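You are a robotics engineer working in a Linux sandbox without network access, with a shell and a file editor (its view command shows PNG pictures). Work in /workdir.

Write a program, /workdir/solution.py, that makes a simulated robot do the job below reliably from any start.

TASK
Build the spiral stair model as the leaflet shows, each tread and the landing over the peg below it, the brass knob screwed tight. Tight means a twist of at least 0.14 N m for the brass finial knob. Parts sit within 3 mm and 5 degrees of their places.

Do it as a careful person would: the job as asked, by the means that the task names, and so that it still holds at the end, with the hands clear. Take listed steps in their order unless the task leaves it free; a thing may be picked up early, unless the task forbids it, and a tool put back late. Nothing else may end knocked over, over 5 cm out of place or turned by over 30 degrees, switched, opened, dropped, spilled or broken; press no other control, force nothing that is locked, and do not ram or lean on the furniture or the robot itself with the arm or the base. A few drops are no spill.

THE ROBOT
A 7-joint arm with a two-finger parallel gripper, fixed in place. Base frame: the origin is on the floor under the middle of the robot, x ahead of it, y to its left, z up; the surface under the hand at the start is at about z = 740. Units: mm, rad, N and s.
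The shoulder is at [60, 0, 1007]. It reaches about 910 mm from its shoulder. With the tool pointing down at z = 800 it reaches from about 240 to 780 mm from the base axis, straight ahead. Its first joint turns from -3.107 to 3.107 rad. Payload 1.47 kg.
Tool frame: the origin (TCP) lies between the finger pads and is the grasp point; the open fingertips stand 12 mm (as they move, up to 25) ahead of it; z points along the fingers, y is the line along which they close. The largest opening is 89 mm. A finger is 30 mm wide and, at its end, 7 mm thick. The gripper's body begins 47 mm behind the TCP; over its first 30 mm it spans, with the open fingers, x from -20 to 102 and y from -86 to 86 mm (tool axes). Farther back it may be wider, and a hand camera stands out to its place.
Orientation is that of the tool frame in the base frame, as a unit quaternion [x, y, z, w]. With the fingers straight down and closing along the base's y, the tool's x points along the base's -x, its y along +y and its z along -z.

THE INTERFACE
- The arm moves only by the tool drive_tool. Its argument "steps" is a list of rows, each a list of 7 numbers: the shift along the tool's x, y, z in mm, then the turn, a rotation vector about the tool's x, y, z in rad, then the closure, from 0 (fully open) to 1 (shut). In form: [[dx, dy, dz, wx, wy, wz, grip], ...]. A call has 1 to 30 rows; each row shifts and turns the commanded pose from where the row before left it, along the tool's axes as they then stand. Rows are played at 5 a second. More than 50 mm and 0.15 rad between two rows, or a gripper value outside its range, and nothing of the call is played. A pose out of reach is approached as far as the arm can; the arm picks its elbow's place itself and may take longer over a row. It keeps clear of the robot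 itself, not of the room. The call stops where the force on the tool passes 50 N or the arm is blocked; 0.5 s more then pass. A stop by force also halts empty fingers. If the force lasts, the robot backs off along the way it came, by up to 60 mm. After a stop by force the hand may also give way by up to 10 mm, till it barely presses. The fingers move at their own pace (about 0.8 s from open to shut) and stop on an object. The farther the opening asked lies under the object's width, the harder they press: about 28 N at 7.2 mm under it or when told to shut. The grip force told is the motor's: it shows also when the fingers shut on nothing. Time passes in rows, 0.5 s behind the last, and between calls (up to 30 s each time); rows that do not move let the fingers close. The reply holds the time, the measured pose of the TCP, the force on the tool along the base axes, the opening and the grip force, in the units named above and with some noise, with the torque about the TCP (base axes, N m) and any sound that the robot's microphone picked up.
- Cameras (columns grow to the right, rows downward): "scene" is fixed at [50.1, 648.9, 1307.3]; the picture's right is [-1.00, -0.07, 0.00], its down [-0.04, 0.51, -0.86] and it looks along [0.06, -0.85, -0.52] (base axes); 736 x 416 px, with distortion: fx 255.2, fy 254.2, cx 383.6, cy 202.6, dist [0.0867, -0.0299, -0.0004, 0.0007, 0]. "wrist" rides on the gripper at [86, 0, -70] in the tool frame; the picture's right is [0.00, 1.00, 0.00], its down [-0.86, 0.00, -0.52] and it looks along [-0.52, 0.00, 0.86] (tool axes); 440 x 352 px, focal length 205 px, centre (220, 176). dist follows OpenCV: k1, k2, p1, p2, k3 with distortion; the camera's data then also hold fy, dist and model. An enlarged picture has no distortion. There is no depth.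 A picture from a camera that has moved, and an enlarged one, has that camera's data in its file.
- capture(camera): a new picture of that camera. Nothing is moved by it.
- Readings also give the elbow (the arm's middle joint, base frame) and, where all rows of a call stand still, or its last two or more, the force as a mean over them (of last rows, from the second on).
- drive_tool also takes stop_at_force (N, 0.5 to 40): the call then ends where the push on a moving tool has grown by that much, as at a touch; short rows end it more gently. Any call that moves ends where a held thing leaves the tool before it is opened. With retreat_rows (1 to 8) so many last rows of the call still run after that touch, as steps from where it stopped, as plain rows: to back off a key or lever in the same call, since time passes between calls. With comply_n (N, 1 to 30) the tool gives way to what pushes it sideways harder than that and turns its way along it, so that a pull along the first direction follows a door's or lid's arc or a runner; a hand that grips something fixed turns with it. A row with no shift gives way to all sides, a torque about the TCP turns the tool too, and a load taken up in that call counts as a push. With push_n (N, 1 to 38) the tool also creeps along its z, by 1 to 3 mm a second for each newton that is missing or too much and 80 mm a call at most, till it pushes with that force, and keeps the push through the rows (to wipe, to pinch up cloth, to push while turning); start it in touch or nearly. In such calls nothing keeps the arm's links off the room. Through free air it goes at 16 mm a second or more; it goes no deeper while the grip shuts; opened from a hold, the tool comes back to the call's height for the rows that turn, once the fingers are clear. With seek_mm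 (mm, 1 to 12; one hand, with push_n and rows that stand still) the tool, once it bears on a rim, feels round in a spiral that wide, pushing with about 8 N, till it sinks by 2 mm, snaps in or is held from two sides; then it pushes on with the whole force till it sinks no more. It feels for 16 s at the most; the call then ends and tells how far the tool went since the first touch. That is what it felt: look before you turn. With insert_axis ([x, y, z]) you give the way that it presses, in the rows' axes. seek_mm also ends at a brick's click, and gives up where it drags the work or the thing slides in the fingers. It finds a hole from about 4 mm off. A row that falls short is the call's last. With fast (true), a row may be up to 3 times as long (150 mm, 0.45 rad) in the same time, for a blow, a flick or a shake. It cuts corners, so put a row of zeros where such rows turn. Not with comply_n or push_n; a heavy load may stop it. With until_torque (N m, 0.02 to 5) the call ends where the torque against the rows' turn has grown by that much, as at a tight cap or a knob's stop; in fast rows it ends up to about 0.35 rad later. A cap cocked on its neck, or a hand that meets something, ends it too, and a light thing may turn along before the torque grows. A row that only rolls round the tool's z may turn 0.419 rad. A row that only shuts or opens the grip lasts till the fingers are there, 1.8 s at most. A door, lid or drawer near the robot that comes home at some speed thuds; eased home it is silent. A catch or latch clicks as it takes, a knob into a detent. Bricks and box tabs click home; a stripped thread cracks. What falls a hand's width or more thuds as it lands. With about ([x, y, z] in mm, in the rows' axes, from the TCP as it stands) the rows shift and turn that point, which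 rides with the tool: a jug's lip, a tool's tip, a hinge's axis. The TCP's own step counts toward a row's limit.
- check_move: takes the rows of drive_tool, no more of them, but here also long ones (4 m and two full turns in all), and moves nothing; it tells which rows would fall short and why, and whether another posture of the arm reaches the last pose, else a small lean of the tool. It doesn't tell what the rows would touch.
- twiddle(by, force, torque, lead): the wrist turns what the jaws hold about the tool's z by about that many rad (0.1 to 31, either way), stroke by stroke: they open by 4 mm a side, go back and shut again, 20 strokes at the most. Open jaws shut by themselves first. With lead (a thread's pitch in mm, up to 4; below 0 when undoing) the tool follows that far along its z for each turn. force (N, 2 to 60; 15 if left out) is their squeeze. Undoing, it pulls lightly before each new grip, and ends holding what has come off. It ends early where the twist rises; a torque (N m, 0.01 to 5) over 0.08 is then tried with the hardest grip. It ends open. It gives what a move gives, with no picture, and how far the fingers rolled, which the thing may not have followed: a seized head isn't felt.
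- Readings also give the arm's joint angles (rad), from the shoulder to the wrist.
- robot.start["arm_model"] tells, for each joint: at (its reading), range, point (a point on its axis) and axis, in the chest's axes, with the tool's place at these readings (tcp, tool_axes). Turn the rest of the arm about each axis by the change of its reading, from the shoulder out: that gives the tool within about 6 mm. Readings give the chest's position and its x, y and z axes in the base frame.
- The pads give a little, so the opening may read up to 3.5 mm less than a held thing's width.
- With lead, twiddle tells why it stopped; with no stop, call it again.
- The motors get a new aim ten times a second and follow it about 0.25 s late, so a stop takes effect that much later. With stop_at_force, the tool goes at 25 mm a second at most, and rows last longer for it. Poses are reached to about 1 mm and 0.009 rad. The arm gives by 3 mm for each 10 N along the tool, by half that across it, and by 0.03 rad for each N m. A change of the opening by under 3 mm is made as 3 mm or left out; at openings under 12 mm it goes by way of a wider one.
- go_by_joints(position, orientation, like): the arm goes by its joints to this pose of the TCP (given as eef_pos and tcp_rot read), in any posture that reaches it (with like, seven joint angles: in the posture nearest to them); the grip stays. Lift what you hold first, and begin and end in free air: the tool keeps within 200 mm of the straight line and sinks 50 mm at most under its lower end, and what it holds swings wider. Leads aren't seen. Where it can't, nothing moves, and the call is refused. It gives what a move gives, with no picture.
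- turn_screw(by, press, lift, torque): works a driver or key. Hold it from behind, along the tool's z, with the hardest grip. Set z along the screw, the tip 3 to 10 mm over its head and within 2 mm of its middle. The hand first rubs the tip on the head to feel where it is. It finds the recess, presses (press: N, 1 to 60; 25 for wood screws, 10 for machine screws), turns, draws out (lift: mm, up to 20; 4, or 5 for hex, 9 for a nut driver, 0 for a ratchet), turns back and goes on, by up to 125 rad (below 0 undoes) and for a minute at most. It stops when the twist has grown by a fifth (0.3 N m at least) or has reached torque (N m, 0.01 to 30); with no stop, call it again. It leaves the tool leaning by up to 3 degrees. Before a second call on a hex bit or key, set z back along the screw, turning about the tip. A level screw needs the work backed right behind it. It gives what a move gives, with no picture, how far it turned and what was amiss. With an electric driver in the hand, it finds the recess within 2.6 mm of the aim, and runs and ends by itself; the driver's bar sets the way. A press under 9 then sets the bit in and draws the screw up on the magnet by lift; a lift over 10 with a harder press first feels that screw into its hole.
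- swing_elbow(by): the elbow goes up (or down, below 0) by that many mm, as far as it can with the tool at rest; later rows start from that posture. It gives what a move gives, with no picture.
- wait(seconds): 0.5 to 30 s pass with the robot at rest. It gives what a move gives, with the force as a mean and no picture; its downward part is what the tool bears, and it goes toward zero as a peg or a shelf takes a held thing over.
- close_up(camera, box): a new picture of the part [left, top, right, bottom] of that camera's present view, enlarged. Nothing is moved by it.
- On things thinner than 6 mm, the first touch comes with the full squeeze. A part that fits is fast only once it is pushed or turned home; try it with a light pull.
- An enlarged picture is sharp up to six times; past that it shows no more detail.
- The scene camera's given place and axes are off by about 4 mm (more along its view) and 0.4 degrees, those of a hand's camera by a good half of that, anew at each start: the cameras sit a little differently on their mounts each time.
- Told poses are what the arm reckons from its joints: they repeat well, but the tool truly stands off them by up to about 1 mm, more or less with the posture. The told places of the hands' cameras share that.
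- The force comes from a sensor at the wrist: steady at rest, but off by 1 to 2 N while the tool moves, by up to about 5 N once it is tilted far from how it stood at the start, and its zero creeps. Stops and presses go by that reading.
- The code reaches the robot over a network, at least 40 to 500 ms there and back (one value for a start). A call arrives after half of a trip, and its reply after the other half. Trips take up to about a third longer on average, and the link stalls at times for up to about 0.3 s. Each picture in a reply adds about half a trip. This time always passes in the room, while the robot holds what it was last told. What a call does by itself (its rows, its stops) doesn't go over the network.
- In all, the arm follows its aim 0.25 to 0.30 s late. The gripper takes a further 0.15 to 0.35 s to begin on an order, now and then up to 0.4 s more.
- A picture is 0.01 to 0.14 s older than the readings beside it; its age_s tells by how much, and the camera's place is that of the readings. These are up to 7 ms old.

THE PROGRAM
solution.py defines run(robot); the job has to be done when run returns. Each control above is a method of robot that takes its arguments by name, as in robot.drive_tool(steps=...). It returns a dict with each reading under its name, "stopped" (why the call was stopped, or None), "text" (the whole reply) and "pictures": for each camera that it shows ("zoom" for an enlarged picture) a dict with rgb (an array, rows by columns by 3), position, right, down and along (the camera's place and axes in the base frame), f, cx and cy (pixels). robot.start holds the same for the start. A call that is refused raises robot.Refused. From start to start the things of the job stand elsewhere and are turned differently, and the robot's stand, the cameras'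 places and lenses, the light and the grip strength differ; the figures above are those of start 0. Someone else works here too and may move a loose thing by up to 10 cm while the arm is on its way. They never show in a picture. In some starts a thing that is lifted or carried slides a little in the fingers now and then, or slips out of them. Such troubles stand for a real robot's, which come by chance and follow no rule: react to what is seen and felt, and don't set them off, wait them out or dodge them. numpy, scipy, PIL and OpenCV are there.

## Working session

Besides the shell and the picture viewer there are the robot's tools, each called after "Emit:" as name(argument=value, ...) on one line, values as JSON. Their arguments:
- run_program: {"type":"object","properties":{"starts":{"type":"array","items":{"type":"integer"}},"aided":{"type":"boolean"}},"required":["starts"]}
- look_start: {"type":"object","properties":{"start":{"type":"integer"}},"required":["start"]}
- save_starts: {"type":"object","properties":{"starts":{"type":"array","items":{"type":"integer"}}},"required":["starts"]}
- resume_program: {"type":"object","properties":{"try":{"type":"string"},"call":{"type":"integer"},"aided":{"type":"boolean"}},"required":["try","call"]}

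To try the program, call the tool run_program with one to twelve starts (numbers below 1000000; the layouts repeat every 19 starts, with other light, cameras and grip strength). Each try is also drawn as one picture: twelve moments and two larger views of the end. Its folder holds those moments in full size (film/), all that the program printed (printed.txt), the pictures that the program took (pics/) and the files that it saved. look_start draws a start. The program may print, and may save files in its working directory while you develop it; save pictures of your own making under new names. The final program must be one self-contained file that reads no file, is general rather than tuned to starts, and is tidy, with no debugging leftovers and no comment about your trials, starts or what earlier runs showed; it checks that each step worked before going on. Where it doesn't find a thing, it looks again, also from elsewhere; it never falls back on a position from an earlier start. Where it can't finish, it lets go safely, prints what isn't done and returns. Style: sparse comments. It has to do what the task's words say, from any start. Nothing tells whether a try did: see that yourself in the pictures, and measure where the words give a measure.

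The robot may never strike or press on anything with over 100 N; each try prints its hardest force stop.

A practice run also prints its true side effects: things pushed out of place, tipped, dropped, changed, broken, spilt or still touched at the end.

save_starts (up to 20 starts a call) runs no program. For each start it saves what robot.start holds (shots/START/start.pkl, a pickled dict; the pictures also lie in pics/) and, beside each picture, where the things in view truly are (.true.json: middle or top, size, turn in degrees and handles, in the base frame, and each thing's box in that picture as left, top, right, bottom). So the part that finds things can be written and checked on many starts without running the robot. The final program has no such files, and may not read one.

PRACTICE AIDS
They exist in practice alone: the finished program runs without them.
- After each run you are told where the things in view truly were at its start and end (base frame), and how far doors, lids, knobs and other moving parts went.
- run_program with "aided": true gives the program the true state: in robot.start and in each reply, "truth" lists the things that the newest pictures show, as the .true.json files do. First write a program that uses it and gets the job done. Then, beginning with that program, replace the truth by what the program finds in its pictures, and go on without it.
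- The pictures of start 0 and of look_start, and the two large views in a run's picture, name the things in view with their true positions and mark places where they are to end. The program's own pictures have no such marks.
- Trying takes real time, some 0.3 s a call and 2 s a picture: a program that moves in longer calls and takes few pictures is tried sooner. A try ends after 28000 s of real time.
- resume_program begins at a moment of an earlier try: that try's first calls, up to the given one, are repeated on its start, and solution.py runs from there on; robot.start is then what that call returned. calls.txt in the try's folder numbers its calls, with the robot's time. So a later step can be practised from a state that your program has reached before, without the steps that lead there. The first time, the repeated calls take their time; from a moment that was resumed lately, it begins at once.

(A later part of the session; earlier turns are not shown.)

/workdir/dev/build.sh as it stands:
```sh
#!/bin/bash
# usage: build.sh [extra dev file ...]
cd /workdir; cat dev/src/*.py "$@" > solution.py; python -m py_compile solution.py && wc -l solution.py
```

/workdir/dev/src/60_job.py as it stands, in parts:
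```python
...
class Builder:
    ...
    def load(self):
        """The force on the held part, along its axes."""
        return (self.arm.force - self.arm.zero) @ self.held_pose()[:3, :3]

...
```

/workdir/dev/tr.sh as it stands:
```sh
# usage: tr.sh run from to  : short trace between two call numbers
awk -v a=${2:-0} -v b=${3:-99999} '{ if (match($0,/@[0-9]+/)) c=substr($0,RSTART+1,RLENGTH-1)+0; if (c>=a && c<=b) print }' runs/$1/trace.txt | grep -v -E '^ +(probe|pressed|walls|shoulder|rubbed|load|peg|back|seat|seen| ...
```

Emit:
run_program(starts=[57,59,63,71], aided=true)

```text
start 57: the program ran to its end; ended at 110 s after 64 calls; force stops 0; side effects: none; picture: runs/053_start57/film.png
truly, at the start (base frame, mm): stair tread middle [539.0, 191.0, 751.0], turned 22.0 degrees; stair tread middle [519.0, -79.0, 751.0], turned 118.0 degrees; stair tread middle [710.0, 226.0, 751.0], turned -124.0 degrees; stair tread middle [454.0, -202.0, 751.0], turned 92.0 degrees; stair tread middle [449.0, 443.0, 751.0], turned -29.0 degrees; stair tread middle [471.0, 39.0, 751.0], turned 125.0 degrees; stair tread middle [470.0, 318.0, 751.0], turned 56.0 degrees; stair tread middle [738.0, -82.0, 751.0], turned 2.0 degrees; stair tread middle [580.0, 413.0, 751.0], turned -14.0 degrees; stair tread middle [715.0, -315.0, 751.0], turned -70.0 degrees; stair tread middle [580.0, 319.0, 751.0], turned 151.0 degrees; stair tread middle [627.0, -179.0, 751.0], turned 31.0 degrees; stair landing middle [547.0, -407.0, 747.0], turned 24.0 degrees; newel sleeve middle [740.0, 64.0, 754.0], turned -36.0 degrees; brass finial knob middle [687.0, 88.0, 750.0], turned 20.0 degrees
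truly, at the end (base frame, mm): stair tread middle [539.0, 191.0, 751.0], turned 22.0 degrees; stair tread middle [519.0, -79.0, 751.0], turned 118.0 degrees; stair tread middle [710.0, 226.0, 751.0], turned -124.0 degrees; stair tread middle [454.0, -202.0, 751.0], turned 92.0 degrees; stair tread middle [449.0, 443.0, 751.0], turned -29.0 degrees; stair tread middle [471.0, 39.0, 751.0], turned 125.0 degrees; stair tread middle [470.0, 318.0, 751.0], turned 56.0 degrees; stair tread middle [738.0, -82.0, 751.0], turned 2.0 degrees; stair tread middle [580.0, 413.0, 751.0], turned -14.0 degrees; stair tread middle [715.0, -315.0, 751.0], turned -70.0 degrees; stair tread middle [580.0, 319.0, 751.0], turned 151.0 degrees; stair tread middle [627.0, -179.0, 751.0], turned 31.0 degrees; stair landing middle [547.0, -407.0, 747.0], turned 24.0 degrees; newel sleeve middle [725.0, -12.0, 754.0], turned -35.0 degrees; brass finial knob middle [626.0, 236.0, 750.0], turned 20.0 degrees; leaflet middle [967.0, 306.0, 873.0], turned -82.0 degrees
built 0 
0 yaw  maxpos 0

start 59: the program ran to its end; ended at 769 s after 418 calls; force stops 0; side effects: stair newel on the floor; picture: runs/053_start59/film.png
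truly, at the start (base frame, mm): stair tread middle [408.0, 82.0, 751.0], turned -11.0 degrees; stair tread middle [384.0, -38.0, 751.0], turned -89.0 degrees; stair tread middle [363.0, 402.0, 751.0], turned -147.0 degrees; stair tread middle [521.0, -184.0, 751.0], turned 47.0 degrees; stair tread middle [537.0, 325.0, 751.0], turned -75.0 degrees; stair tread middle [555.0, -48.0, 751.0], turned 119.0 degrees; stair tread middle [722.0, 126.0, 751.0], turned -42.0 degrees; stair tread middle [616.0, -286.0, 751.0], turned -137.0 degrees; stair tread middle [688.0, 305.0, 751.0], turned -167.0 degrees; stair tread middle [467.0, 174.0, 751.0], turned 26.0 degrees; stair tread middle [584.0, 485.0, 751.0], turned -59.0 degrees; stair tread middle [741.0, -191.0, 751.0], turned 136.0 degrees; stair landing middle [742.0, -14.0, 747.0], turned 64.0 degrees; newel sleeve middle [789.0, 198.0, 754.0], turned -88.0 degrees; brass finial knob middle [348.0, 307.0, 750.0], turned 3.0 degrees
truly, at the end (base frame, mm): stair tread middle [408.0, 82.0, 751.0], turned -11.0 degrees; stair tread middle [384.0, -38.0, 751.0], turned -89.0 degrees; stair tread middle [363.0, 402.0, 751.0], turned -147.0 degrees; stair tread middle [521.0, -184.0, 751.0], turned 47.0 degrees; stair tread middle [537.0, 325.0, 751.0], turned -75.0 degrees; stair tread middle [555.0, -48.0, 751.0], turned 119.0 degrees; stair tread middle [632.0, 170.0, 765.0], turned 35.0 degrees; stair tread middle [616.0, -286.0, 751.0], turned -137.0 degrees; stair tread middle [688.0, 305.0, 751.0], turned -167.0 degrees; stair tread middle [622.0, 179.0, 780.0], turned 60.0 degrees; stair tread middle [584.0, 485.0, 751.0], turned -59.0 degrees; stair tread middle [741.0, -191.0, 751.0], turned 136.0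 degrees; stair landing middle [742.0, -14.0, 747.0], turned 64.0 degrees; brass finial knob middle [479.0, 283.0, 750.0], turned 23.0 degrees; leaflet middle [955.0, 353.0, 873.0], turned -88.0 degrees
built 2 k1@324 the tread slipped out of the fingers
2 yaw -0.9 0.1 maxpos 1.5

start 63: the program ran to its end; ended at 316 s after 151 calls; force stops 1, the hardest at 56 N; side effects: none; picture: runs/053_start63/film.png
truly, at the start (base frame, mm): stair tread middle [462.0, 55.0, 751.0], turned 105.0 degrees; stair tread middle [541.0, -232.0, 751.0], turned -166.0 degrees; stair tread middle [413.0, 257.0, 751.0], turned 179.0 degrees; stair tread middle [667.0, -259.0, 751.0], turned 165.0 degrees; stair tread middle [561.0, 332.0, 751.0], turned 121.0 degrees; stair tread middle [772.0, -374.0, 751.0], turned 160.0 degrees; stair tread middle [703.0, 53.0, 751.0], turned 165.0 degrees; stair tread middle [446.0, -77.0, 751.0], turned 49.0 degrees; stair tread middle [747.0, -108.0, 751.0], turned 125.0 degrees; stair tread middle [617.0, -353.0, 751.0], turned -102.0 degrees; stair tread middle [524.0, 212.0, 751.0], turned 114.0 degrees; stair tread middle [419.0, -381.0, 751.0], turned 119.0 degrees; stair landing middle [850.0, -185.0, 747.0], turned -110.0 degrees; newel sleeve middle [749.0, 304.0, 754.0], turned 143.0 degrees; brass finial knob middle [682.0, 397.0, 750.0], turned 81.0 degrees
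truly, at the end (base frame, mm): stair tread middle [462.0, 55.0, 751.0], turned 105.0 degrees; stair tread middle [541.0, -232.0, 751.0], turned -166.0 degrees; stair tread middle [413.0, 257.0, 751.0], turned 179.0 degrees; stair tread middle [667.0, -259.0, 751.0], turned 165.0 degrees; stair tread middle [561.0, 332.0, 751.0], turned 121.0 degrees; stair tread middle [772.0, -374.0, 751.0], turned 160.0 degrees; stair tread middle [703.0, 53.0, 751.0], turned 165.0 degrees; stair tread middle [446.0, -77.0, 751.0], turned 49.0 degrees; stair tread middle [747.0, -108.0, 751.0], turned 125.0 degrees; stair tread middle [617.0, -353.0, 751.0], turned -102.0 degrees; stair tread middle [524.0, 212.0, 751.0], turned 114.0 degrees; stair tread middle [419.0, -381.0, 751.0], turned 119.0 degrees; stair landing middle [850.0, -185.0, 747.0], turned -110.0 degrees; newel sleeve middle [630.0, 251.0, 754.0], turned 3.0 degrees; leaflet middle [953.0, 247.0, 873.0], turned -75.0 degrees
built 0 k0@90 the sleeve is no longer where it was
0 yaw  maxpos 0

start 71: the program ran to its end; ended at 872 s after 473 calls; force stops 0; side effects: stair newel on the floor; stair finial on the floor; picture: runs/053_start71/film.png
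truly, at the start (base frame, mm): stair tread middle [468.0, 117.0, 751.0], turned -96.0 degrees; stair tread middle [723.0, 117.0, 751.0], turned 44.0 degrees; stair tread middle [501.0, 232.0, 751.0], turned -6.0 degrees; stair tread middle [353.0, -206.0, 751.0], turned -46.0 degrees; stair tread middle [593.0, 452.0, 751.0], turned 32.0 degrees; stair tread middle [720.0, -116.0, 751.0], turned 84.0 degrees; stair tread middle [677.0, 275.0, 751.0], turned -138.0 degrees; stair tread middle [348.0, -33.0, 751.0], turned -129.0 degrees; stair tread middle [745.0, 511.0, 751.0], turned 102.0 degrees; stair tread middle [497.0, -29.0, 751.0], turned 3.0 degrees; stair tread middle [581.0, 348.0, 751.0], turned -63.0 degrees; stair tread middle [605.0, -92.0, 751.0], turned -57.0 degrees; stair landing middle [758.0, 7.0, 747.0], turned 160.0 degrees; newel sleeve middle [591.0, 609.0, 754.0], turned -25.0 degrees; brass finial knob middle [468.0, 393.0, 750.0], turned -123.0 degrees
truly, at the end (base frame, mm): stair tread middle [631.0, 169.0, 765.0], turned 36.0 degrees; stair tread middle [506.0, -125.0, 751.0], turned 45.0 degrees; stair tread middle [362.0, 236.0, 751.0], turned -6.0 degrees; stair tread middle [353.0, -206.0, 751.0], turned -46.0 degrees; stair tread middle [482.0, 452.0, 751.0], turned 31.0 degrees; stair tread middle [720.0, -116.0, 751.0], turned 84.0 degrees; stair tread middle [482.0, 332.0, 751.0], turned -138.0 degrees; stair tread middle [348.0, -33.0, 751.0], turned -129.0 degrees; stair tread middle [650.0, 346.0, 751.0], turned 102.0 degrees; stair tread middle [497.0, -29.0, 751.0], turned 3.0 degrees; stair tread middle [621.0, 179.0, 780.0], turned 60.0 degrees; stair tread middle [605.0, -92.0, 751.0], turned -57.0 degrees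; stair landing middle [758.0, 7.0, 747.0], turned 160.0 degrees; leaflet middle [932.0, 438.0, 873.0], turned -76.0 degrees
built 2 
2 yaw 0.2 0.2 maxpos 1.1
```

```bash
cd /workdir; for s in 57 59 63 71; do echo == $s; bash dev/tr.sh 053_start$s 20 | grep -v -E '^(> park|> examine|Not done)' | cut -c1-130; done
```

```text
== 57
> pick sleeve[740.  64.]/0 (T[-0.6  3.3 37.2],36,) @29
Setback in lay the fingers did not close on the sleeve
  found n4 None true []
> pick knob[687.  89.]/0 (T[ 8.2  3.  30.4],33,) @50
< park knob[626. 236.]/0
== 59
> pick sleeve[789. 198.]/0 (T[-2.6  2.2 37.2],36,) @29
# SOUND @42 thud
# SOUND @43 thud
LAID sleeve [ 143. -610.  740.]
  found n4 None true []
> pick knob[348. 306.]/0 (T[ 3.3  0.  31.4],42,) @53
LAID knob [831. 272. 740.]
  found n4 (array([830.8, 274. , 752.7]), 86) true [([831.0, 275.0, 753.0], 86)]
> survey 1 @83
< survey [4]
> survey 2 @91
< survey [4]
> survey 3 @99
< survey [4]
   how (array([-145.,  -39.,    0.]), 'pinch', 39)
> drag knob[831. 274.]/114/t86 False @107
   how (array([-145.,  -39.,    0.]), 'pinch', 39)
  found n4 (array([685.4, 235.7, 753.6]), 85) true [([686.0, 236.0, 753.0], 86)]
> survey 1 @134
< survey [4]
  found n4 (array([383.4, -38. , 751.3]), 0) true [([384.0, -38.0, 751.0], 0)]
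> survey 2 @151
< survey [4]
> survey 3 @159
< survey [4]
> pick knob[685. 236.]/89/t85 (T[ -4.5 -14.6  20.8],42,) @167
< park knob[482. 284.]/0?
  found n4 (array([478.9, 282.2, 750.2]), 1) true [([479.0, 283.0, 750.0], 0)]
> survey 1 @194
< survey [4]
> survey 2 @202
< survey [4]
> survey 3 @210
< survey [4]
> pick tread[721. 125.]/-42 (T[68.6  0.  28.5],44,) @218
> fit_on 0 @224
  hold change [ 1.32  0.27 -4.57] rot [ 0.36 -3.85 -0.08] w=28.1
> survey 1 @264
< survey [4]
> survey 2 @272
< survey [4]
  found n4 None true []
> survey 3 @295
< survey [4]
  found n4 None true []
> pick tread[466. 174.]/26 (T[68.9  0.  29.2],44,) @316
  # drive_tool @324: stopped in row 4: the held thing left the tool;  F=[0.4, -0.1, 0.3] w=0.0 z=829.4 
Setback the tread slipped out of the fingers
> survey 1 @326
< survey [4]
> survey 2 @334
< survey [4]
  found n4 None true []
> survey 3 @357
< survey [4]
  found n4 None true []
> pick tread[476. 177.]/31 (T[68.9  0.  29.2],35,) @378
> fit_on 1 @386
== 63
> pick sleeve[748. 303.]/0 (T[-2.6  2.2 37.2],36,) @29
LAID sleeve [857. 104. 740.]
  found n4 (array([856.6, 106.6, 749.1]), 90) true [([856.0, 107.0, 749.0], 90)]
> pick knob[682. 397.]/0 (T[-2.6  2.2 31.4],42,) @51
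# go_by_joints @61: the force on the tool passed its limit at 56 N (the readings are from after the stop); the F=[-0.4, -7.7, 3.3]
Setback in lay the arm found no free way
< park knob[314. 548.]/0
  found n4 (array([313.9, 548. , 750.3]), 1) true [([314.0, 548.0, 750.0], 0)]
   how (array([-222.,   60.,    0.]), 'pinch', 32)
> drag sleeve[857. 107.]/102/t90 False @86
   how (array([-222.,   60.,    0.]), 'pinch', 32)
  ! drag: Trouble('the sleeve is no longer where it was')
Setback the sleeve is no longer where it was
  found n4 (array([839. ,  12.8, 749.3]), 90) true [([839.0, 13.0, 749.0], 90)]
> drag sleeve[839.  13.]/98/t90 False @102
   how (array([-170.,  170.,    0.]), 'pinch', 38)
  found n4 (array([665.2, 183.4, 749.4]), 90) true [([665.0, 184.0, 749.0], 90)]
> pick sleeve[665. 183.]/70/t90 (T[ 17.9 -11.1  18.7],36,) @123
< park sleeve[626. 260.]/115/t20?
  found n4 (array([630.2, 250.7, 754.3]), 180) true [([630.0, 251.0, 754.0], 0)]
== 71
> pick sleeve[591. 608.]/0 (T[-3.2 -1.1 37.2],36,) @29
# SOUND @41 thud
# SOUND @42 thud
LAID sleeve [ 150. -586.  740.]
  found n4 None true []
> pick knob[468. 392.]/0 (T[ 3.3  0.  31.4],42,) @52
# SOUND @67 thud, thud
LAID knob [ 148. -562.  740.]
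  found n4 None true []
> survey 1 @80
< survey [4]
> survey 2 @89
< survey [4]
> survey 3 @97
< survey [4]
> pick tread[722. 117.]/44 (T[33.   0.  27.3],44,) @105
< park tread[ 506. -124.]/44
> survey 1 @119
< survey [4]
> survey 2 @127
< survey [4]
> survey 3 @135
< survey [4]
> pick tread[676. 274.]/-137 (T[33.   0.  27.3],44,) @143
< park tread[482. 332.]/-138
> survey 1 @158
< survey [4]
> survey 2 @166
< survey [4]
> survey 3 @174
< survey [4]
> pick tread[501. 233.]/-6 (T[33.   0.  27.3],44,) @182
< park tread[362. 236.]/-6
> survey 1 @197
< survey [4]
> survey 2 @205
< survey [4]
> survey 3 @213
< survey [4]
> pick tread[594. 453.]/31 (T[33.   0.  27.3],44,) @221
< park tread[482. 452.]/31
> survey 1 @236
< survey [4]
> survey 2 @244
< survey [4]
> survey 3 @252
< survey [4]
> drag tread[746. 510.]/101 False @260
   how (array([ -95., -165.,    0.]), 'press', 0)
> survey 1 @276
< survey [4]
> survey 2 @284
< survey [4]
> survey 3 @292
< survey [4]
> pick tread[467. 117.]/-96 (T[68.9  0.  29.2],44,) @300
> fit_on 0 @306
  hold change [-8.97 -0.11  0.  ] rot [ 0.22  0.27 -0.06] w=27.9
  found n4 None true []
> survey 1 @355
< survey [4]
> survey 2 @363
< survey [4]
  found n4 None true []
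  found n4 None true []
> survey 3 @399
< survey [4]
  found n4 None true []
  found n4 None true []
> pick tread[581. 348.]/-63 (T[68.9  0.  29.2],44,) @434
> fit_on 1 @441
  hold change [-2.28  0.   -0.5 ] rot [ 0.1  -0.1  -0.17] w=27.9
```

```bash
cd /workdir; grep -n -B1 -A3 'passed its limit' runs/053_start63/trace.txt | cut -c1-260; sed -n 57,66p runs/053_start63/calls.txt | tr '\n' ';'; python - <<'E'
import pickle,json,glob
d=pickle.load(open('/workdir/runs/053_start63/out.pkl','rb')); print(d['start']['scene']['position'])
E
```

```text
8-> pick knob[682. 397.]/0 (T[-2.6  2.2 31.4],42,) @51 92s
9:# go_by_joints @61: the force on the tool passed its limit at 56 N (the readings are from after the stop); the F=[-0.4, -7.7, 3.3] w=26.8 z=865.6 
10-Setback in lay the arm found no free way
11-step @62 built 0 loose 14
12-> park  @62 124s
57 112.5 s drive_tool;58 115.4 s go_by_joints;59 118.9 s go_by_joints;60 122.7 s go_by_joints;61 124.5 s go_by_joints;62 124.8 s capture;63 127.2 s go_by_joints;64 130.3 s go_by_joints;65 131.8 s go_by_joints;66 132.1 s capture;[  51.  -649.6 1307.5]
```

View /workdir/runs/053_start63/film.png

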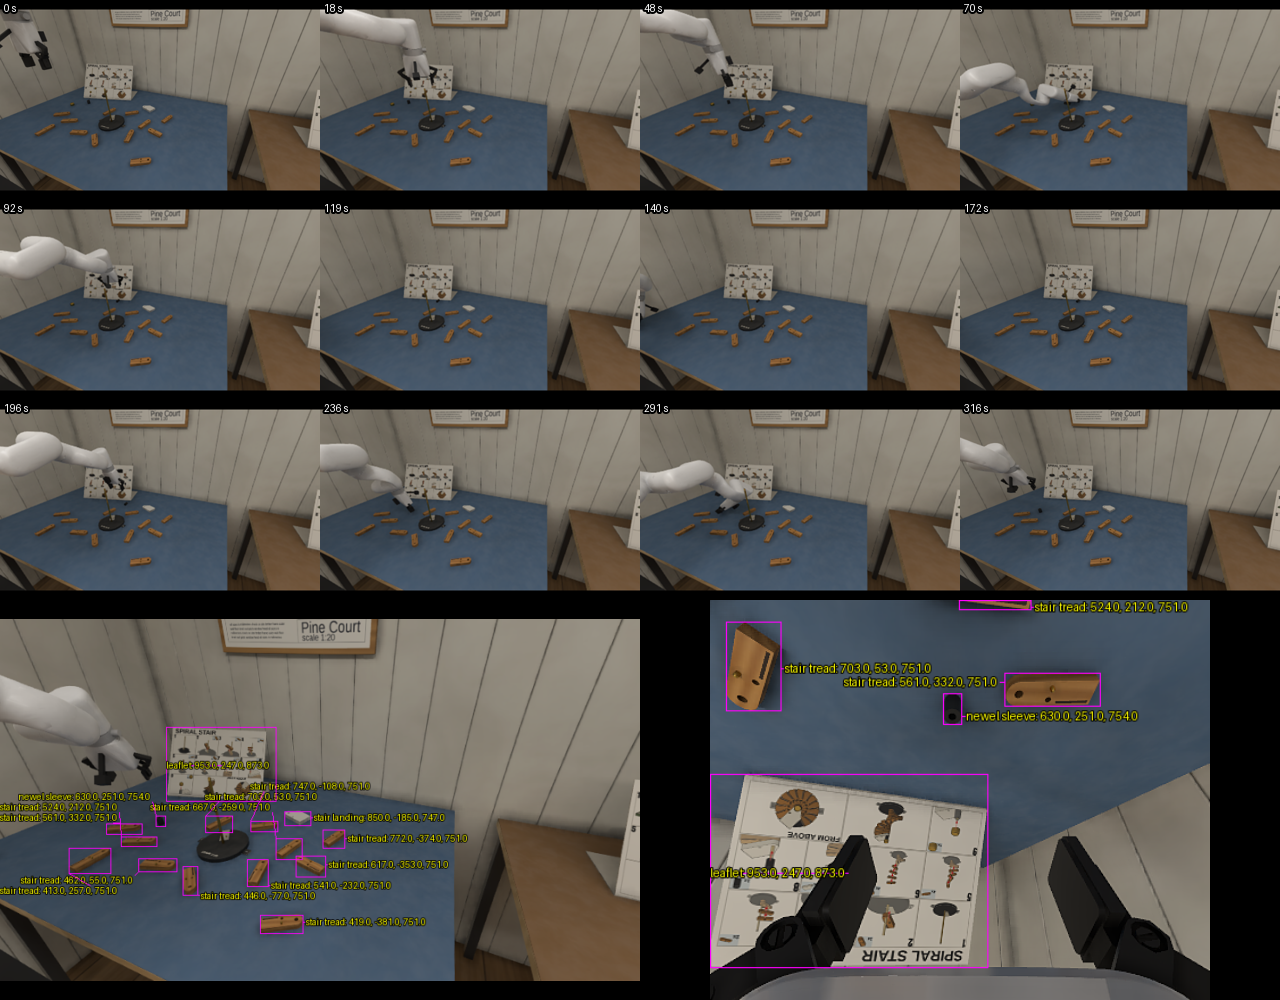

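```bash
cd /workdir && bash dev/build.sh && python dev/unused.py; wc -l solution.py; ls dev/src; grep -n "open(\|pickle\|truth\|inj" solution.py | head -20
```

```text
1952 solution.py
closings {'up'}
stances {'closing'}
long lines []
blank runs []
1952 solution.py
00_head.py
10_kin.py
15_frames.py
20_parts.py
25_body.py
30_vision.py
40_plan.py
50_arm.py
60_job.py
```

```bash
cd /workdir && cat dev/src/*.py | wc -c; wc -l dev/src/*.py; cat dev/src/60_job.py
```

```text
95141
   16 dev/src/00_head.py
   67 dev/src/10_kin.py
   55 dev/src/15_frames.py
  192 dev/src/20_parts.py
   63 dev/src/25_body.py
  414 dev/src/30_vision.py
  469 dev/src/40_plan.py
   64 dev/src/50_arm.py
  612 dev/src/60_job.py
 1952 total


# ---- The job

GENTLE = 3.2
PROBES = sorted(((x + 0.6 * (row % 2), 1.1 * row, 0) for x in np.arange(-4.8, 4.3, 1.2) for row in range(-2, 3)),
                key=lambda probe: np.hypot(probe[0], 2 * probe[1]))[:25]
KNOB_PROBES = at_height(np.vstack([[0, 0], ring(1.5, 6), ring(3, 12)]), 0)


class Fit:
    """How a part is led on the post: its swivel at the top, and its offset and yaw against its seat."""

    def __init__(self, swivel, yaw=0.0):
        self.swivel, self.offset, self.yaw = swivel, np.zeros(3), yaw


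class Builder:
    def __init__(self, robot):
        pictures = robot.start['pictures']
        self.robot, self.arm, self.scene = robot, Arm(robot), Scene(np.array(pictures['scene']['position']))
        self.tint, self.mount = table_tint(pictures['wrist']), np.zeros(8)
        self.bias, self.peg, self.fit = np.zeros(3), None, None
        self.dropped, self.examined = False, []

    def space(self):
        return Space(self.scene.obstacles(), self.arm.width, self.arm.held)

    def go(self, q):
        way = self.space().route(self.arm.q, q)
        try:
            arrived = way is not None and all(self.arm.swing(posture) for posture in way)
        except self.robot.Refused:
            arrived = False
        self.check_hold()
        if not arrived:
            Space.dead_ends.append(q)
            raise Trouble('the arm found no free way')

    def go_to(self, T):
        q = self.space().posture([T], 16)
        if q is not None:
            self.go(q)
        return q is not None

    # Looking

    def look(self, at=None):
        """A view from the hand, enlarged round the given points."""
        if at is None:
            pic = self.robot.capture(camera='wrist')['pictures']['wrist']
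        else:
            whole = self.robot.start['pictures']['wrist']
            size = np.array(whole['rgb'].shape[1::-1], float)
            c = apply(inv(self.arm.pose @ CAMERA @ twist(self.mount[:6])), at)
            uv = size / 2 + whole['f'] * c[:, :2] / c[:, 2:]
            half = size / 2 * np.clip(((np.ptp(uv, axis=0) + 24) / size).max(), 0.2, 1)
            centre = np.clip((uv.min(0) + uv.max(0)) / 2, half, size - half)
            pic = self.robot.close_up(camera='wrist', box=[*map(float, (*centre - half, *centre + half))])['pictures']['zoom']
        view, hand = View(pic, self.mount, self.tint), (*finger_boxes(self.arm.width), HAND_BOXES[0] - [0, 0, 3, 0, 0, 2, 0])
        return view.without(apply(view.tool, box_corners(b + [0, 0, 0, 1, 1, 1, 0])) for b in hand)

    def update(self, view, grid):
        """Brings the list of loose parts into line with a view. After a drop, a part that looks upright may not be."""
        scene, held = self.scene, self.arm.held
        view = view.without(scene.bodies() + ([apply(view.tool, held.hull)] if held else []))
        scene.loose = [part for part in scene.loose if not is_gone(view, part)]
        view = view.without(part.hull for part in scene.loose if not part.upright)
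        for new, quality in find_parts(view, grid):
            same = [old for old in scene.loose if old.upright and cKDTree(old.points[:, :2]).query(new.middle[:2])[0] < 9]
            clear = view.sees(new.points).mean() > 0.85 and not (new.kind.round and any(not old.kind.round for old in same))
            if scene.on_open_table(new.middle, 5) and (clear or all(support(view, old) < quality - 0.15 for old in same)):
                new.sure = (not self.dropped or (quality > 0.8 and not new.kind.round)
                            or any(old.sure and old.away_from(new) < 12 for old in same))
                scene.loose = [old for old in scene.loose if old not in same] + [new]

    def look_round(self, place):
        self.update(self.look(), Grid(place[0] + np.array([-190, 190]), place[1] + np.array([-190, 190])))

    def look_from_all_sides(self, place, radius, height):
        views = []
        for q in self.scene.viewpoints(place):
            try:
                self.go(q)
            except Trouble:
                continue
            self.arm.grip(OPEN)
            views.append(self.look(place + cylinder(radius, -height / 2, height / 2)))
        return views

    def examine(self, kind, place):
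        """Looks for a part that lies near a place in any attitude."""
        scene, place = self.scene, np.append(place[:2], max(place[2], TABLE + 20))
        views = self.look_from_all_sides(place, kind.half[0] + 33, 40)
        scene.loose = [part for part in scene.loose if part.sure or np.linalg.norm((part.middle - place)[:2]) > 1]
        known = scene.bodies(kind) + [part.hull for part in scene.loose if part.kind is kind and part.sure]
        pose = find_anyhow([view.without(known) for view in views], kind, place, scene.obstacles()) if views else None
        self.examined.append(place)
        if pose is not None:
            found = Part(kind, settled(kind, pose))
            scene.loose = [part for part in scene.loose if part.sure or np.linalg.norm(part.middle - found.middle) > 25] + [found]

    def clear_doubts(self):
        while any(not part.sure for part in self.scene.loose):
            part = next(part for part in self.scene.loose if not part.sure)
            self.examine(part.kind, part.middle)

    def find_stray(self, views, kind, on_stair):
        """Examines the largest patches of a lacking part's colour that no known thing explains, and then the stair."""
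        scene = self.scene
        known = scene.bodies(kind) + [part.hull for part in scene.loose]
        patches = [patch for view in views for patch in find_patches(view.without(known), scene.grid, kind)]
        places = [place for place, _ in sorted(patches, key=lambda patch: -patch[1]) if scene.on_open_table(place, 4)]
        places += [apply(scene.seat(k), (45, 0, 25)) for k in range(min(scene.built, 13) - 1, -1, -3) if on_stair]
        for _ in range(min(len(places), 3)):
            if kind in scene.lacking():
                self.examine(kind, min(places, key=lambda place: sum(np.linalg.norm(place - old) < 35 for old in self.examined)))

    def survey(self, shift):
        """Views of the whole table; a shift changes the viewpoints. The first survey also measures the base."""
        scene, views = self.scene, []
        bearings = np.radians(np.array([-44, -10, 24, 58]) + (0, 12, -12)[shift % 3])
        for bearing in bearings[::1 if self.arm.q[0] < 0.1 else -1]:
            direction = np.array([np.cos(bearing), np.sin(bearing), 0])
            if any(self.go_to(hand_at(SHOULDER + radius * direction + [0, 0, 75], bearing, -0.6))
                   for radius in np.array([500, 430, 360]) + (0, 90, -50)[shift % 3]):
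                views.append(self.look())
        if scene.base is None:
            scene.base = find_base(views, scene.grid)
            if scene.base is None:
                raise Trouble('the base is not in sight')
            scene.set_open_table(find_open_table(views, scene.grid))
            scene.base = fit_base(views, scene.base, np.full(8, 1e-5), (8, 5, 3))[0]
            self.calibrate()
            for view in views:
                view.set_mount(self.mount)
            scene.set_open_table(find_open_table(views, scene.grid))
        return views

    def search(self, setbacks):
        """Looks for the parts that are lacking, first under the hand, then from more and more viewpoints."""
        scene = self.scene
        for n in range(scene.base is None, 4):
            if scene.lacking():
                views = self.survey(setbacks + n - 1) if n else [self.look()]
                for view in views:
                    self.update(view, scene.grid)
                self.clear_doubts()
                for kind in scene.lacking():
                    self.find_stray(views, kind, n > 1)

    def calibrate(self):
        """Measures the base and the camera's mount from poses like those in which parts go onto the post."""
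        scene, views = self.scene, []
        for yaw, along, lean in ((-140, 68, 8), (-95, 20, -25), (-50, 68, 8), (0, 0, 0), (60, 68, 8), (100, 20, -25), (140, 68, 8)):
            over_post = flat(*apply(scene.base, (0, 0, POST_HEIGHT + 30)), np.radians(yaw))
            if self.go_to(over_post @ grasp(TREAD, along, 0, np.radians(lean))):
                views.append(self.look(apply(scene.base, POST_TIP)))
                views.append(self.look(apply(scene.base, at_height(ring(BASE_RADIUS, 12), 0))))
        scene.base, self.mount, quality = fit_base(views, scene.base, [3, 3, 4] + [0.005] * 5, (7, 5, 3, 2, 1.2, 0.7))
        if quality < 0.5:
            scene.base = None
            raise Trouble('the base could not be measured')

    # Handling loose parts

    def approach(self, part, G, opening, q):
        """Looks at a part again from posture q above it and goes down to grasp G. Gives the part as last seen."""
        arm, scene, name = self.arm, self.scene, part.kind.name
        arm.grip(max(opening, 30))
        self.go(q)
        self.look_round(part.middle)
        part = next((other for other in scene.loose if other.away_from(part) < 12), None)
        if part is None:
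            raise Trouble(f'the {name} is no longer where it was')
        way = down_to(part.pose @ G, HOVER)
        if not Space(scene.obstacles(), opening).passable(arm.q, way):
            raise Trouble(f'the way down to the {name} is not free')
        arm.grip(opening)
        part.sure = False
        if not arm.drive(way, stop_at_force=6) and arm.pose[2, 3] > way[-1][2, 3] + 2.5:
            arm.line(way[0])
            raise Trouble(f'the fingers met something on their way to the {name}')
        return part

    def take(self, part, G, opening, q):
        arm, kind = self.arm, part.kind
        part = self.approach(part, G, opening, q)
        off = inv(part.pose @ G) @ true_tool(arm.pose, self.mount)
        held = Part(kind, inv(G @ twist([off[0, 3], 0, off[2, 3], 0, rotvec(off)[1], 0])) @ turn('z', yaw_of(G) * kind.round))
        arm.grip(0)
        if abs(arm.width - held.width + 1) > 3:
            self.let_go(opening)
            raise Trouble(f'the fingers did not close on the {kind.name}')
        arm.held = held
        self.scene.loose.remove(part)

    def pick(self, part, plan):
        self.take(part, *plan)
        self.arm.line(down_to(self.arm.aim, HOVER)[0])
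        self.check_hold()

    def check_hold(self):
        arm = self.arm
        if arm.held and arm.width < arm.held.width - 5:
            name, arm.held, self.dropped = arm.held.kind.name, None, True
            raise Trouble(f'the {name} slipped out of the fingers')

    def measure_hold(self, prior=HELD):
        """Finds the held part in the fingers; gives how far it is from where it was thought to be."""
        arm, before = self.arm, self.arm.held
        view = self.look(apply(arm.pose, before.points))
        pose, quality = find_held(view, before, prior)
        if quality < 0.6 and prior is not HELD:
            pose, quality = max((pose, quality + 0.1), find_held(view, before, HELD), key=lambda fit: fit[1])
        if quality < 0.4:
            arm.rest()
            self.check_hold()
            raise Trouble(f'the {before.kind.name} has moved in the fingers')
        arm.held = Part(before.kind, pose)
        return arm.held.away_from(before)

    def let_go(self, opening, way=None):
        self.arm.held = None
        self.arm.grip(opening)
        self.arm.drive(way or down_to(self.arm.aim, HOVER)[-2::-1])

    def park(self):
        """Puts the held part down at a free place within easy reach, as nearly upright as the grasp allows."""
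        arm, scene, held = self.arm, self.scene, self.arm.held
        for _ in range(4):
            plan = scene.parking(Part(held.kind, arm.pose @ held.pose), inv(held.pose))
            if plan is None:
                break
            parked, T, q = plan
            self.go(q)
            self.look_round(parked.middle)
            if cKDTree(scene.obstacles()[:, :3]).query(parked.points)[0].min() > 14:
                if arm.line(raised(T, 12), stop_at_force=6):
                    arm.line(raised(T, -min(over_table(T, held.width) - 0.5, 6)), 1.5, stop_at_force=3)
                self.check_hold()
                parked.sure = parked.sure and arm.pose[2, 3] < T[2, 3] + 3
                self.let_go(held.width + RELEASE)
                scene.loose.append(parked)
                return parked
        raise Trouble(f'there is no free place for the {held.kind.name}')

    def drag(self, part, urgent):
        """Slides a part over the table, under, between or ahead of the fingertips; False if that cannot be done."""
        arm, scene = self.arm, self.scene
        plan = scene.drag_plan(part, urgent)
        if plan is None:
            return False
        shift, how, (G, opening, q) = plan
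        part = self.approach(part, G, opening, q)
        if how == 'pinch':
            arm.grip(0)
        elif how == 'press':
            if arm.line(raised(arm.aim, -9 if part.upright else -13), 1, stop_at_force=3) and part.upright:
                self.let_go(0)
                raise Trouble(f'the fingertips did not find the {part.kind.name}')
            arm.line(raised(arm.aim, -1.2))
        start = arm.pose
        arm.line(shifted(arm.aim, shift), 5, stop_at_force=10)
        scene.loose[scene.loose.index(part)] = part.shifted((arm.pose - start)[:3, 3] * [1, 1, 0])
        self.let_go(opening)
        arm.grip(max(opening, 30))
        self.look_round(part.middle + shift / 2)
        return True

    def move_aside(self, part, urgent):
        """Moves a part to a better place or, if it has tumbled, a step nearer to upright; False if that cannot be done."""
        plan = self.scene.pick_plan(part, moving_grasps(part.kind)) if part.upright else self.scene.righting_plan(part)
        if plan is None:
            return self.drag(part, urgent)
        self.pick(part, plan)
        self.park()
        return True

    # Building

    def tool_for(self, pose):
        """The pose to ask of the tool for the held part to be at the given pose."""
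        return true_tool(pose @ inv(self.arm.held.pose), -self.mount)

    def held_pose(self):
        return true_tool(self.arm.pose, self.mount) @ self.arm.held.pose

    def height_over(self, k):
        return (self.held_pose() - self.scene.seat(k))[2, 3]

    def carry_to_post(self, k):
        """Brings the held part over the post; gives its swivel there, or None if its hold will not do."""
        for _ in range(4):
            self.measure_hold()
            plan = self.scene.fitting_plan(k, inv(self.arm.held.pose))
            if plan is None:
                return None
            self.go(plan[1])
            if self.measure_hold() < 3:
                return plan[0]
        return None

    def tool_at(self, fit, height, jog=0):
        return self.tool_for(self.scene.on_post(self.scene.built, height, fit.swivel) @ flat(*(fit.offset + jog), fit.yaw))

    def slide(self, fit, height, step, force=None):
        """Moves the held part along the post to a height over its seat; False if it was stopped."""
        arm = self.arm
        now = (arm.aim @ arm.held.pose - self.scene.seat(self.scene.built))[2, 3]
        poses = [self.tool_at(fit, h) for h in np.linspace(now, height, int(abs(now - height) / step) + 2)[1:]]
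        arrived = arm.drive(poses, **({'stop_at_force': force} if force else {}))
        self.check_hold()
        return arrived

    def off_centre(self, k):
        return -apply(inv(self.held_pose()), self.scene.seat(k)[:3, 3] + [0, 0, self.height_over(k)]) * [1, 1, 0]

    def load(self):
        """The force on the held part, along its axes."""
        return (self.arm.force - self.arm.zero) @ self.held_pose()[:3, :3]

    def thread(self, k, fit):
        """Feels the held part onto the tip of the post; False if its hole is not found."""
        arm, top = self.arm, self.scene.tip_height(k)
        for probe in PROBES:
            fit.offset = self.bias * (not ORDER[k].round) + probe
            for _ in range(3):
                self.slide(fit, top + 3, 10)
                arm.settle()
                self.slide(fit, top - 5.5, 0.7, GENTLE)
                if self.height_over(k) < top - 3.3:
                    return True
                self.slide(fit, self.height_over(k) - 0.8, 1)
                arm.rest()
                push = self.load() * [1, 1, 0]
                self.slide(fit, top + 3, 10)
                if np.linalg.norm(push) < 1:
                    break
                fit.offset = fit.offset + 0.9 * unit(push)
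            if not ORDER[k].round:
                self.measure_hold(PIVOTED)
        return False

    def centre(self, k, fit):
        """Feels for the walls of the hole round the post, and goes midway between them."""
        height = self.scene.tip_height(k) - 5.5
        for axis in np.eye(3)[:2]:
            start, walls = fit.offset, []
            for side in (axis, -axis):
                for reach in np.arange(0.9, 4.6, 0.9):
                    fit.offset = start + reach * side
                    self.slide(fit, height, 10)
                    if self.load() @ side < -1.6:
                        break
                else:
                    return False
                walls.append(self.off_centre(k) @ axis)
            fit.offset = start + (np.mean(walls) - start @ axis) * axis
        self.slide(fit, height, 10)
        self.bias += (fit.offset - self.bias) / 2
        return True

    def pass_shoulder(self, k, fit):
        """Below its thread the post widens by a step; where the rim of the hole catches, it is rubbed round."""
        top = self.scene.tip_height(k)
        for radius in (0.7, 0.8, 0.9, 0.6, 1.0, 0.8, 1.1, 0.9):
            self.slide(fit, top - 15, 0.7, GENTLE)
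            height, off = self.height_over(k), self.off_centre(k) - fit.offset
            if height < top - 13:
                return True
            if not ORDER[k].round:
                self.measure_hold(PIVOTED)
            circle = apply(turn('z', np.arctan2(-off[1], -off[0])), at_height(ring(radius, 8), 0))
            self.arm.drive([self.tool_at(fit, self.height_over(k) - 0.8, jog) for jog in (*circle, circle[0], 0)])
        return False

    def lower(self, k, fit):
        """Takes the held part down the post to just over the peg, giving way to sideways loads."""
        arm = self.arm
        for _ in range(14):
            arrived = self.slide(fit, max(self.height_over(k) - 70, 10), 4, 6)
            arm.rest()
            load = self.load()
            sideways = np.linalg.norm(load[:2])
            if (load[2] > 1.5 or not arrived) and not ORDER[k].round:
                self.measure_hold(PIVOTED)
            if sideways > 1.3:
                fit.offset = fit.offset + unit(load * [1, 1, 0]) * min(0.3 + sideways / 7, 1)
            elif self.height_over(k) < 13:
                break
        return self.height_over(k) < 13

    def engage(self, k, fit):
        """Gets the small hole over the peg, which leans as its tread sags, and turns both treads to their places."""
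        socket = np.append(SOCKET, 0)
        peg = socket if self.peg is None else self.peg @ self.scene.seat(k)[:3, :3]
        middle, yaw = fit.offset, angle_about(socket, peg, Z)
        outward = np.clip(np.linalg.norm(peg) - np.linalg.norm(socket), -0.6, 0.8)
        for turned, out in ((0, 0), (0, 0.6), (1.4, 0.3), (-1.4, 0.3), (0, -0.7), (2.8, 0.3), (-2.8, 0.3), (1.4, -0.6), (-1.4, -0.6),
                            (4.2, 0), (-4.2, 0)):
            fit.yaw, fit.offset = yaw + np.radians(turned), middle + (outward + out) * unit(peg)
            self.slide(fit, 9, 5)
            self.slide(fit, 1.5, 0.7, 5)
            if self.height_over(k) < 3:
                fit.offset = middle
                if abs(fit.yaw) > 0.08:
                    self.untwist(fit)
                fit.yaw = -np.clip(fit.yaw, -0.025, 0.025)
                self.slide(fit, 1.5, 1)
                fit.yaw = -0.008
                return True
            self.slide(fit, 9, 5)
            self.measure_hold(PIVOTED)
        return False

    def untwist(self, fit):
        """Turns a stack that was knocked round back by its top, to and fro so as to share out the play of its pegs."""
        poses = []
        for fit.yaw in fit.yaw * np.interp(range(1, 12), (0, 7, 10, 11), (1, -0.4, 0.2, 0)):
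            poses.append(self.tool_at(fit, 1.5))
        self.arm.drive(poses, stop_at_force=8)

    def set_down(self, k, fit):
        self.slide(fit, -2.5, 0.7, 3.5)
        return self.height_over(k) < 3.5

    def seat_held(self, k, fit):
        """Takes the held part from anywhere on the post to its seat."""
        kind = ORDER[k]
        if not (self.lower(k, fit) and (kind.round or self.engage(k, fit)) and self.set_down(k, fit)):
            raise Trouble(f'the {kind.name} did not go down onto its seat')
        self.let_go(kind.width + 8, [self.tool_at(fit, h) for h in range(10, 61, 10)])

    def start_thread(self, k, fit):
        """Sets the knob on the tip of the post and turns it till it holds against a light pull."""
        top = self.scene.tip_height(k)
        for probe in KNOB_PROBES:
            self.slide(fit, top + 4, 10)
            fit.offset, fit.yaw = probe, 0
            self.slide(fit, top + 4, 10)
            self.arm.settle()
            if self.slide(fit, top - 6, 0.7, GENTLE):
                continue
            touch, poses = self.height_over(k), []
            for fit.yaw in np.linspace(0, -FIRST_TURN, 22):
                poses.append(self.tool_at(fit, touch - 0.8 + fit.yaw * THREAD_PITCH / (2 * np.pi)))
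            self.arm.drive(poses, stop_at_force=20)
            height = self.height_over(k)
            self.slide(fit, height + 2.5, 1)
            self.arm.rest()
            if self.height_over(k) < height + 1:
                self.slide(fit, self.height_over(k), 1)
                return True
        return False

    def tighten(self):
        """Screws the knob down, stroke by stroke, with the tool on the axis of the post."""
        arm = self.arm
        arm.held = None
        arm.grip(KNOB.width + 14)
        axis = flat(*self.scene.base[:2, 3], arm.pose[2, 3], yaw_of(arm.pose)) @ turn('x', np.pi)
        arm.line(true_tool(axis, -self.mount))
        for _ in range(5):
            arm.read(self.robot.twiddle(by=20, lead=THREAD_PITCH, torque=1.5 * TIGHT))
            arm.aim, arm.opening = arm.pose, arm.width
            if arm.stopped:
                break
        tight = arm.stopped is not None and 'torque' in arm.stopped
        self.let_go(KNOB.width + 14)
        if not tight:
            raise Trouble('the knob did not come tight')

    def confirm(self, k):
        kind, seat = ORDER[k], self.scene.seat(k)
        pose, quality = fit_on_post([self.look(apply(seat, kind.points))], kind, seat)
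        if quality < 0.55 or not is_seated(kind, pose, seat):
            raise Trouble(f'the {kind.name} is not seen on its seat')
        self.note_seated(k, pose)

    def note_seated(self, k, pose):
        self.peg = pose[:3, :3] @ [*PEG, ORDER[k].height / 2 + PEG_HEIGHT] * [1, 1, 0]
        self.scene.built, self.fit = k + 1, None

    def fit_on(self, k):
        kind, swivel = ORDER[k], self.carry_to_post(k)
        if swivel is None:
            raise Trouble(f'the {kind.name} cannot go onto the post as it is held')
        fit = self.fit = Fit(swivel)
        if not (self.start_thread(k, fit) if kind is KNOB else self.thread(k, fit) and self.centre(k, fit) and self.pass_shoulder(k, fit)):
            raise Trouble(f'the {kind.name} did not go onto the post')
        if kind is KNOB:
            self.tighten()
        else:
            self.seat_held(k, fit)
        self.confirm(k)

    def withdraw(self, k, fit):
        """Takes the held part back up off the post, giving way to sideways loads."""
        for _ in range(12):
            if self.slide(fit, self.scene.tip_height(k) + OVER_POST, 4, 6):
                return
            self.arm.rest()
            fit.offset = fit.offset + 0.5 * unit(self.load() * [1, 1, 0])
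            if not ORDER[k].round:
                self.measure_hold(PIVOTED)
        raise Trouble(f'the {ORDER[k].name} is stuck on the post')

    def review(self, k):
        """Looks at the stack after trouble there. A part left on the post is finished or taken off again."""
        arm, scene, kind = self.arm, self.scene, ORDER[k]
        seat, top = scene.seat(k), scene.tip_height(k)
        arm.grip(kind.width + 12)
        if np.linalg.norm((arm.pose - seat)[:2, 3]) < 85 and arm.pose[2, 3] < seat[2, 3] + top + 50:
            arm.line(raised(arm.aim, seat[2, 3] + top + 50 - arm.pose[2, 3]), stop_at_force=6)
        views = self.look_from_all_sides(seat[:3, 3] + top / 2 * Z, 20 if kind.round else 85, top + 30)
        pose = find_on_post(views, kind, seat, top + 4) if views else None
        if pose is None:
            self.fit, self.dropped = None, self.dropped or kind in scene.lacking()
            if views and 0 < k <= ORDER.index(LANDING):
                below = find_on_post(views, TREAD, scene.seat(k - 1), 1)
                if below is not None:
                    self.note_seated(k - 1, below)
        elif kind is not KNOB and is_seated(kind, pose, seat):
            self.note_seated(k, pose)
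        else:
            self.regrip(k, Part(kind, pose))

    def regrip(self, k, part):
        scene, seat = self.scene, self.scene.seat(k)
        part = Part(part.kind, raised(seat, (part.pose - seat)[2, 3]) if part.kind.round else part.pose)
        scene.loose.append(part)
        try:
            plan = scene.pick_plan(part, fitting_grasps(part.kind, (4, 0, 10, -8, -16)))
            if plan is None:
                raise Trouble(f'the {part.kind.name} on the post cannot be reached')
            self.take(part, *plan)
        finally:
            scene.loose = [other for other in scene.loose if other is not part]
        self.fit = Fit(0, yaw_of(inv(seat) @ self.held_pose()))
        if part.kind is KNOB:
            self.tighten()
            self.confirm(k)

    def fit_next(self, setbacks):
        """Fits the next part, or first frees one that has tumbled, is in the way or is about to be out of reach."""
        scene, k = self.scene, self.scene.built
        parts = sorted(scene.loose, key=lambda part: (part.upright, scene.from_post(part)))
        wanted = [part for part in parts if part.kind is ORDER[k] and part.upright]
        grasps = [G for G in fitting_grasps(ORDER[k]) if ORDER[k].round or scene.fitting_plan(k, G)]
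        plans = ((part, scene.pick_plan(part, grasps)) for part in np.roll(wanted, -(setbacks // 2)))
        choice, plan = next((option for option in plans if option[1]), (None, None))
        awkward = [part for part in parts if part is not choice
                   and not (part.upright and scene.pick_plan(part, fitting_grasps(part.kind), k + 1))]
        awkward += [part for part in scene.crowding(k) if part is not choice and part not in awkward]
        awkward += [part for part in wanted if grasps and choice is None and part not in awkward]
        in_the_way = [other for part in awkward for other in parts
                      if other not in awkward and np.linalg.norm(other.middle - part.middle) < 115 + 15 * setbacks]
        if any(self.move_aside(part, choice is None) for part in awkward + in_the_way):
            return
        if choice is None:
            raise Trouble(f'no {ORDER[k].name} can be reached')
        self.pick(choice, plan)
        self.fit_on(k)

    def step(self, setbacks):
        arm, scene = self.arm, self.scene
        k = scene.built
        if arm.held:
            if self.fit and self.height_over(k) < scene.tip_height(k) + 10 and np.linalg.norm(self.off_centre(k)) < 20:
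                self.withdraw(k, self.fit)
            self.park().sure = False
        elif self.fit:
            self.review(k)
        else:
            self.clear_doubts()
            if setbacks or not any(part.kind is ORDER[k] for part in scene.loose):
                self.search(setbacks)
            if not any(part.kind is ORDER[k] for part in scene.loose):
                raise Trouble(f'no {ORDER[k].name} is in sight')
            self.fit_next(setbacks)

    def build(self):
        """Goes on till the model is complete, or too many steps in a row have brought it no further."""
        scene, setbacks, steps = self.scene, 0, 0
        while scene.built < len(ORDER) and setbacks < 12 and steps < 35:
            built = scene.built
            try:
                self.step(setbacks)
            except (Trouble, self.robot.Refused) as trouble:
                print(f'Setback: {trouble}.')
                setbacks += 1
            steps += 1
            if scene.built > built:
                setbacks, steps, Space.dead_ends = 0, 0, []

    def give_up(self):
        """Leaves a held part on the post or on the table, and takes the hand clear."""
        arm = self.arm
        if arm.held:
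            arm.line(raised(arm.aim, TABLE - 5 - apply(arm.pose, arm.held.points)[:, 2].min()), 4, stop_at_force=4)
            self.let_go(arm.width + 12)
        arm.line(raised(arm.aim, 40), stop_at_force=6)


def run(robot):
    builder = Builder(robot)
    builder.build()
    missing = [kind.name for kind in ORDER[builder.scene.built:]]
    if missing:
        builder.give_up()
    print(f'Not done, still to be fitted: {", ".join(missing)}.' if missing else 'The stair is built and its knob is tight.')
```

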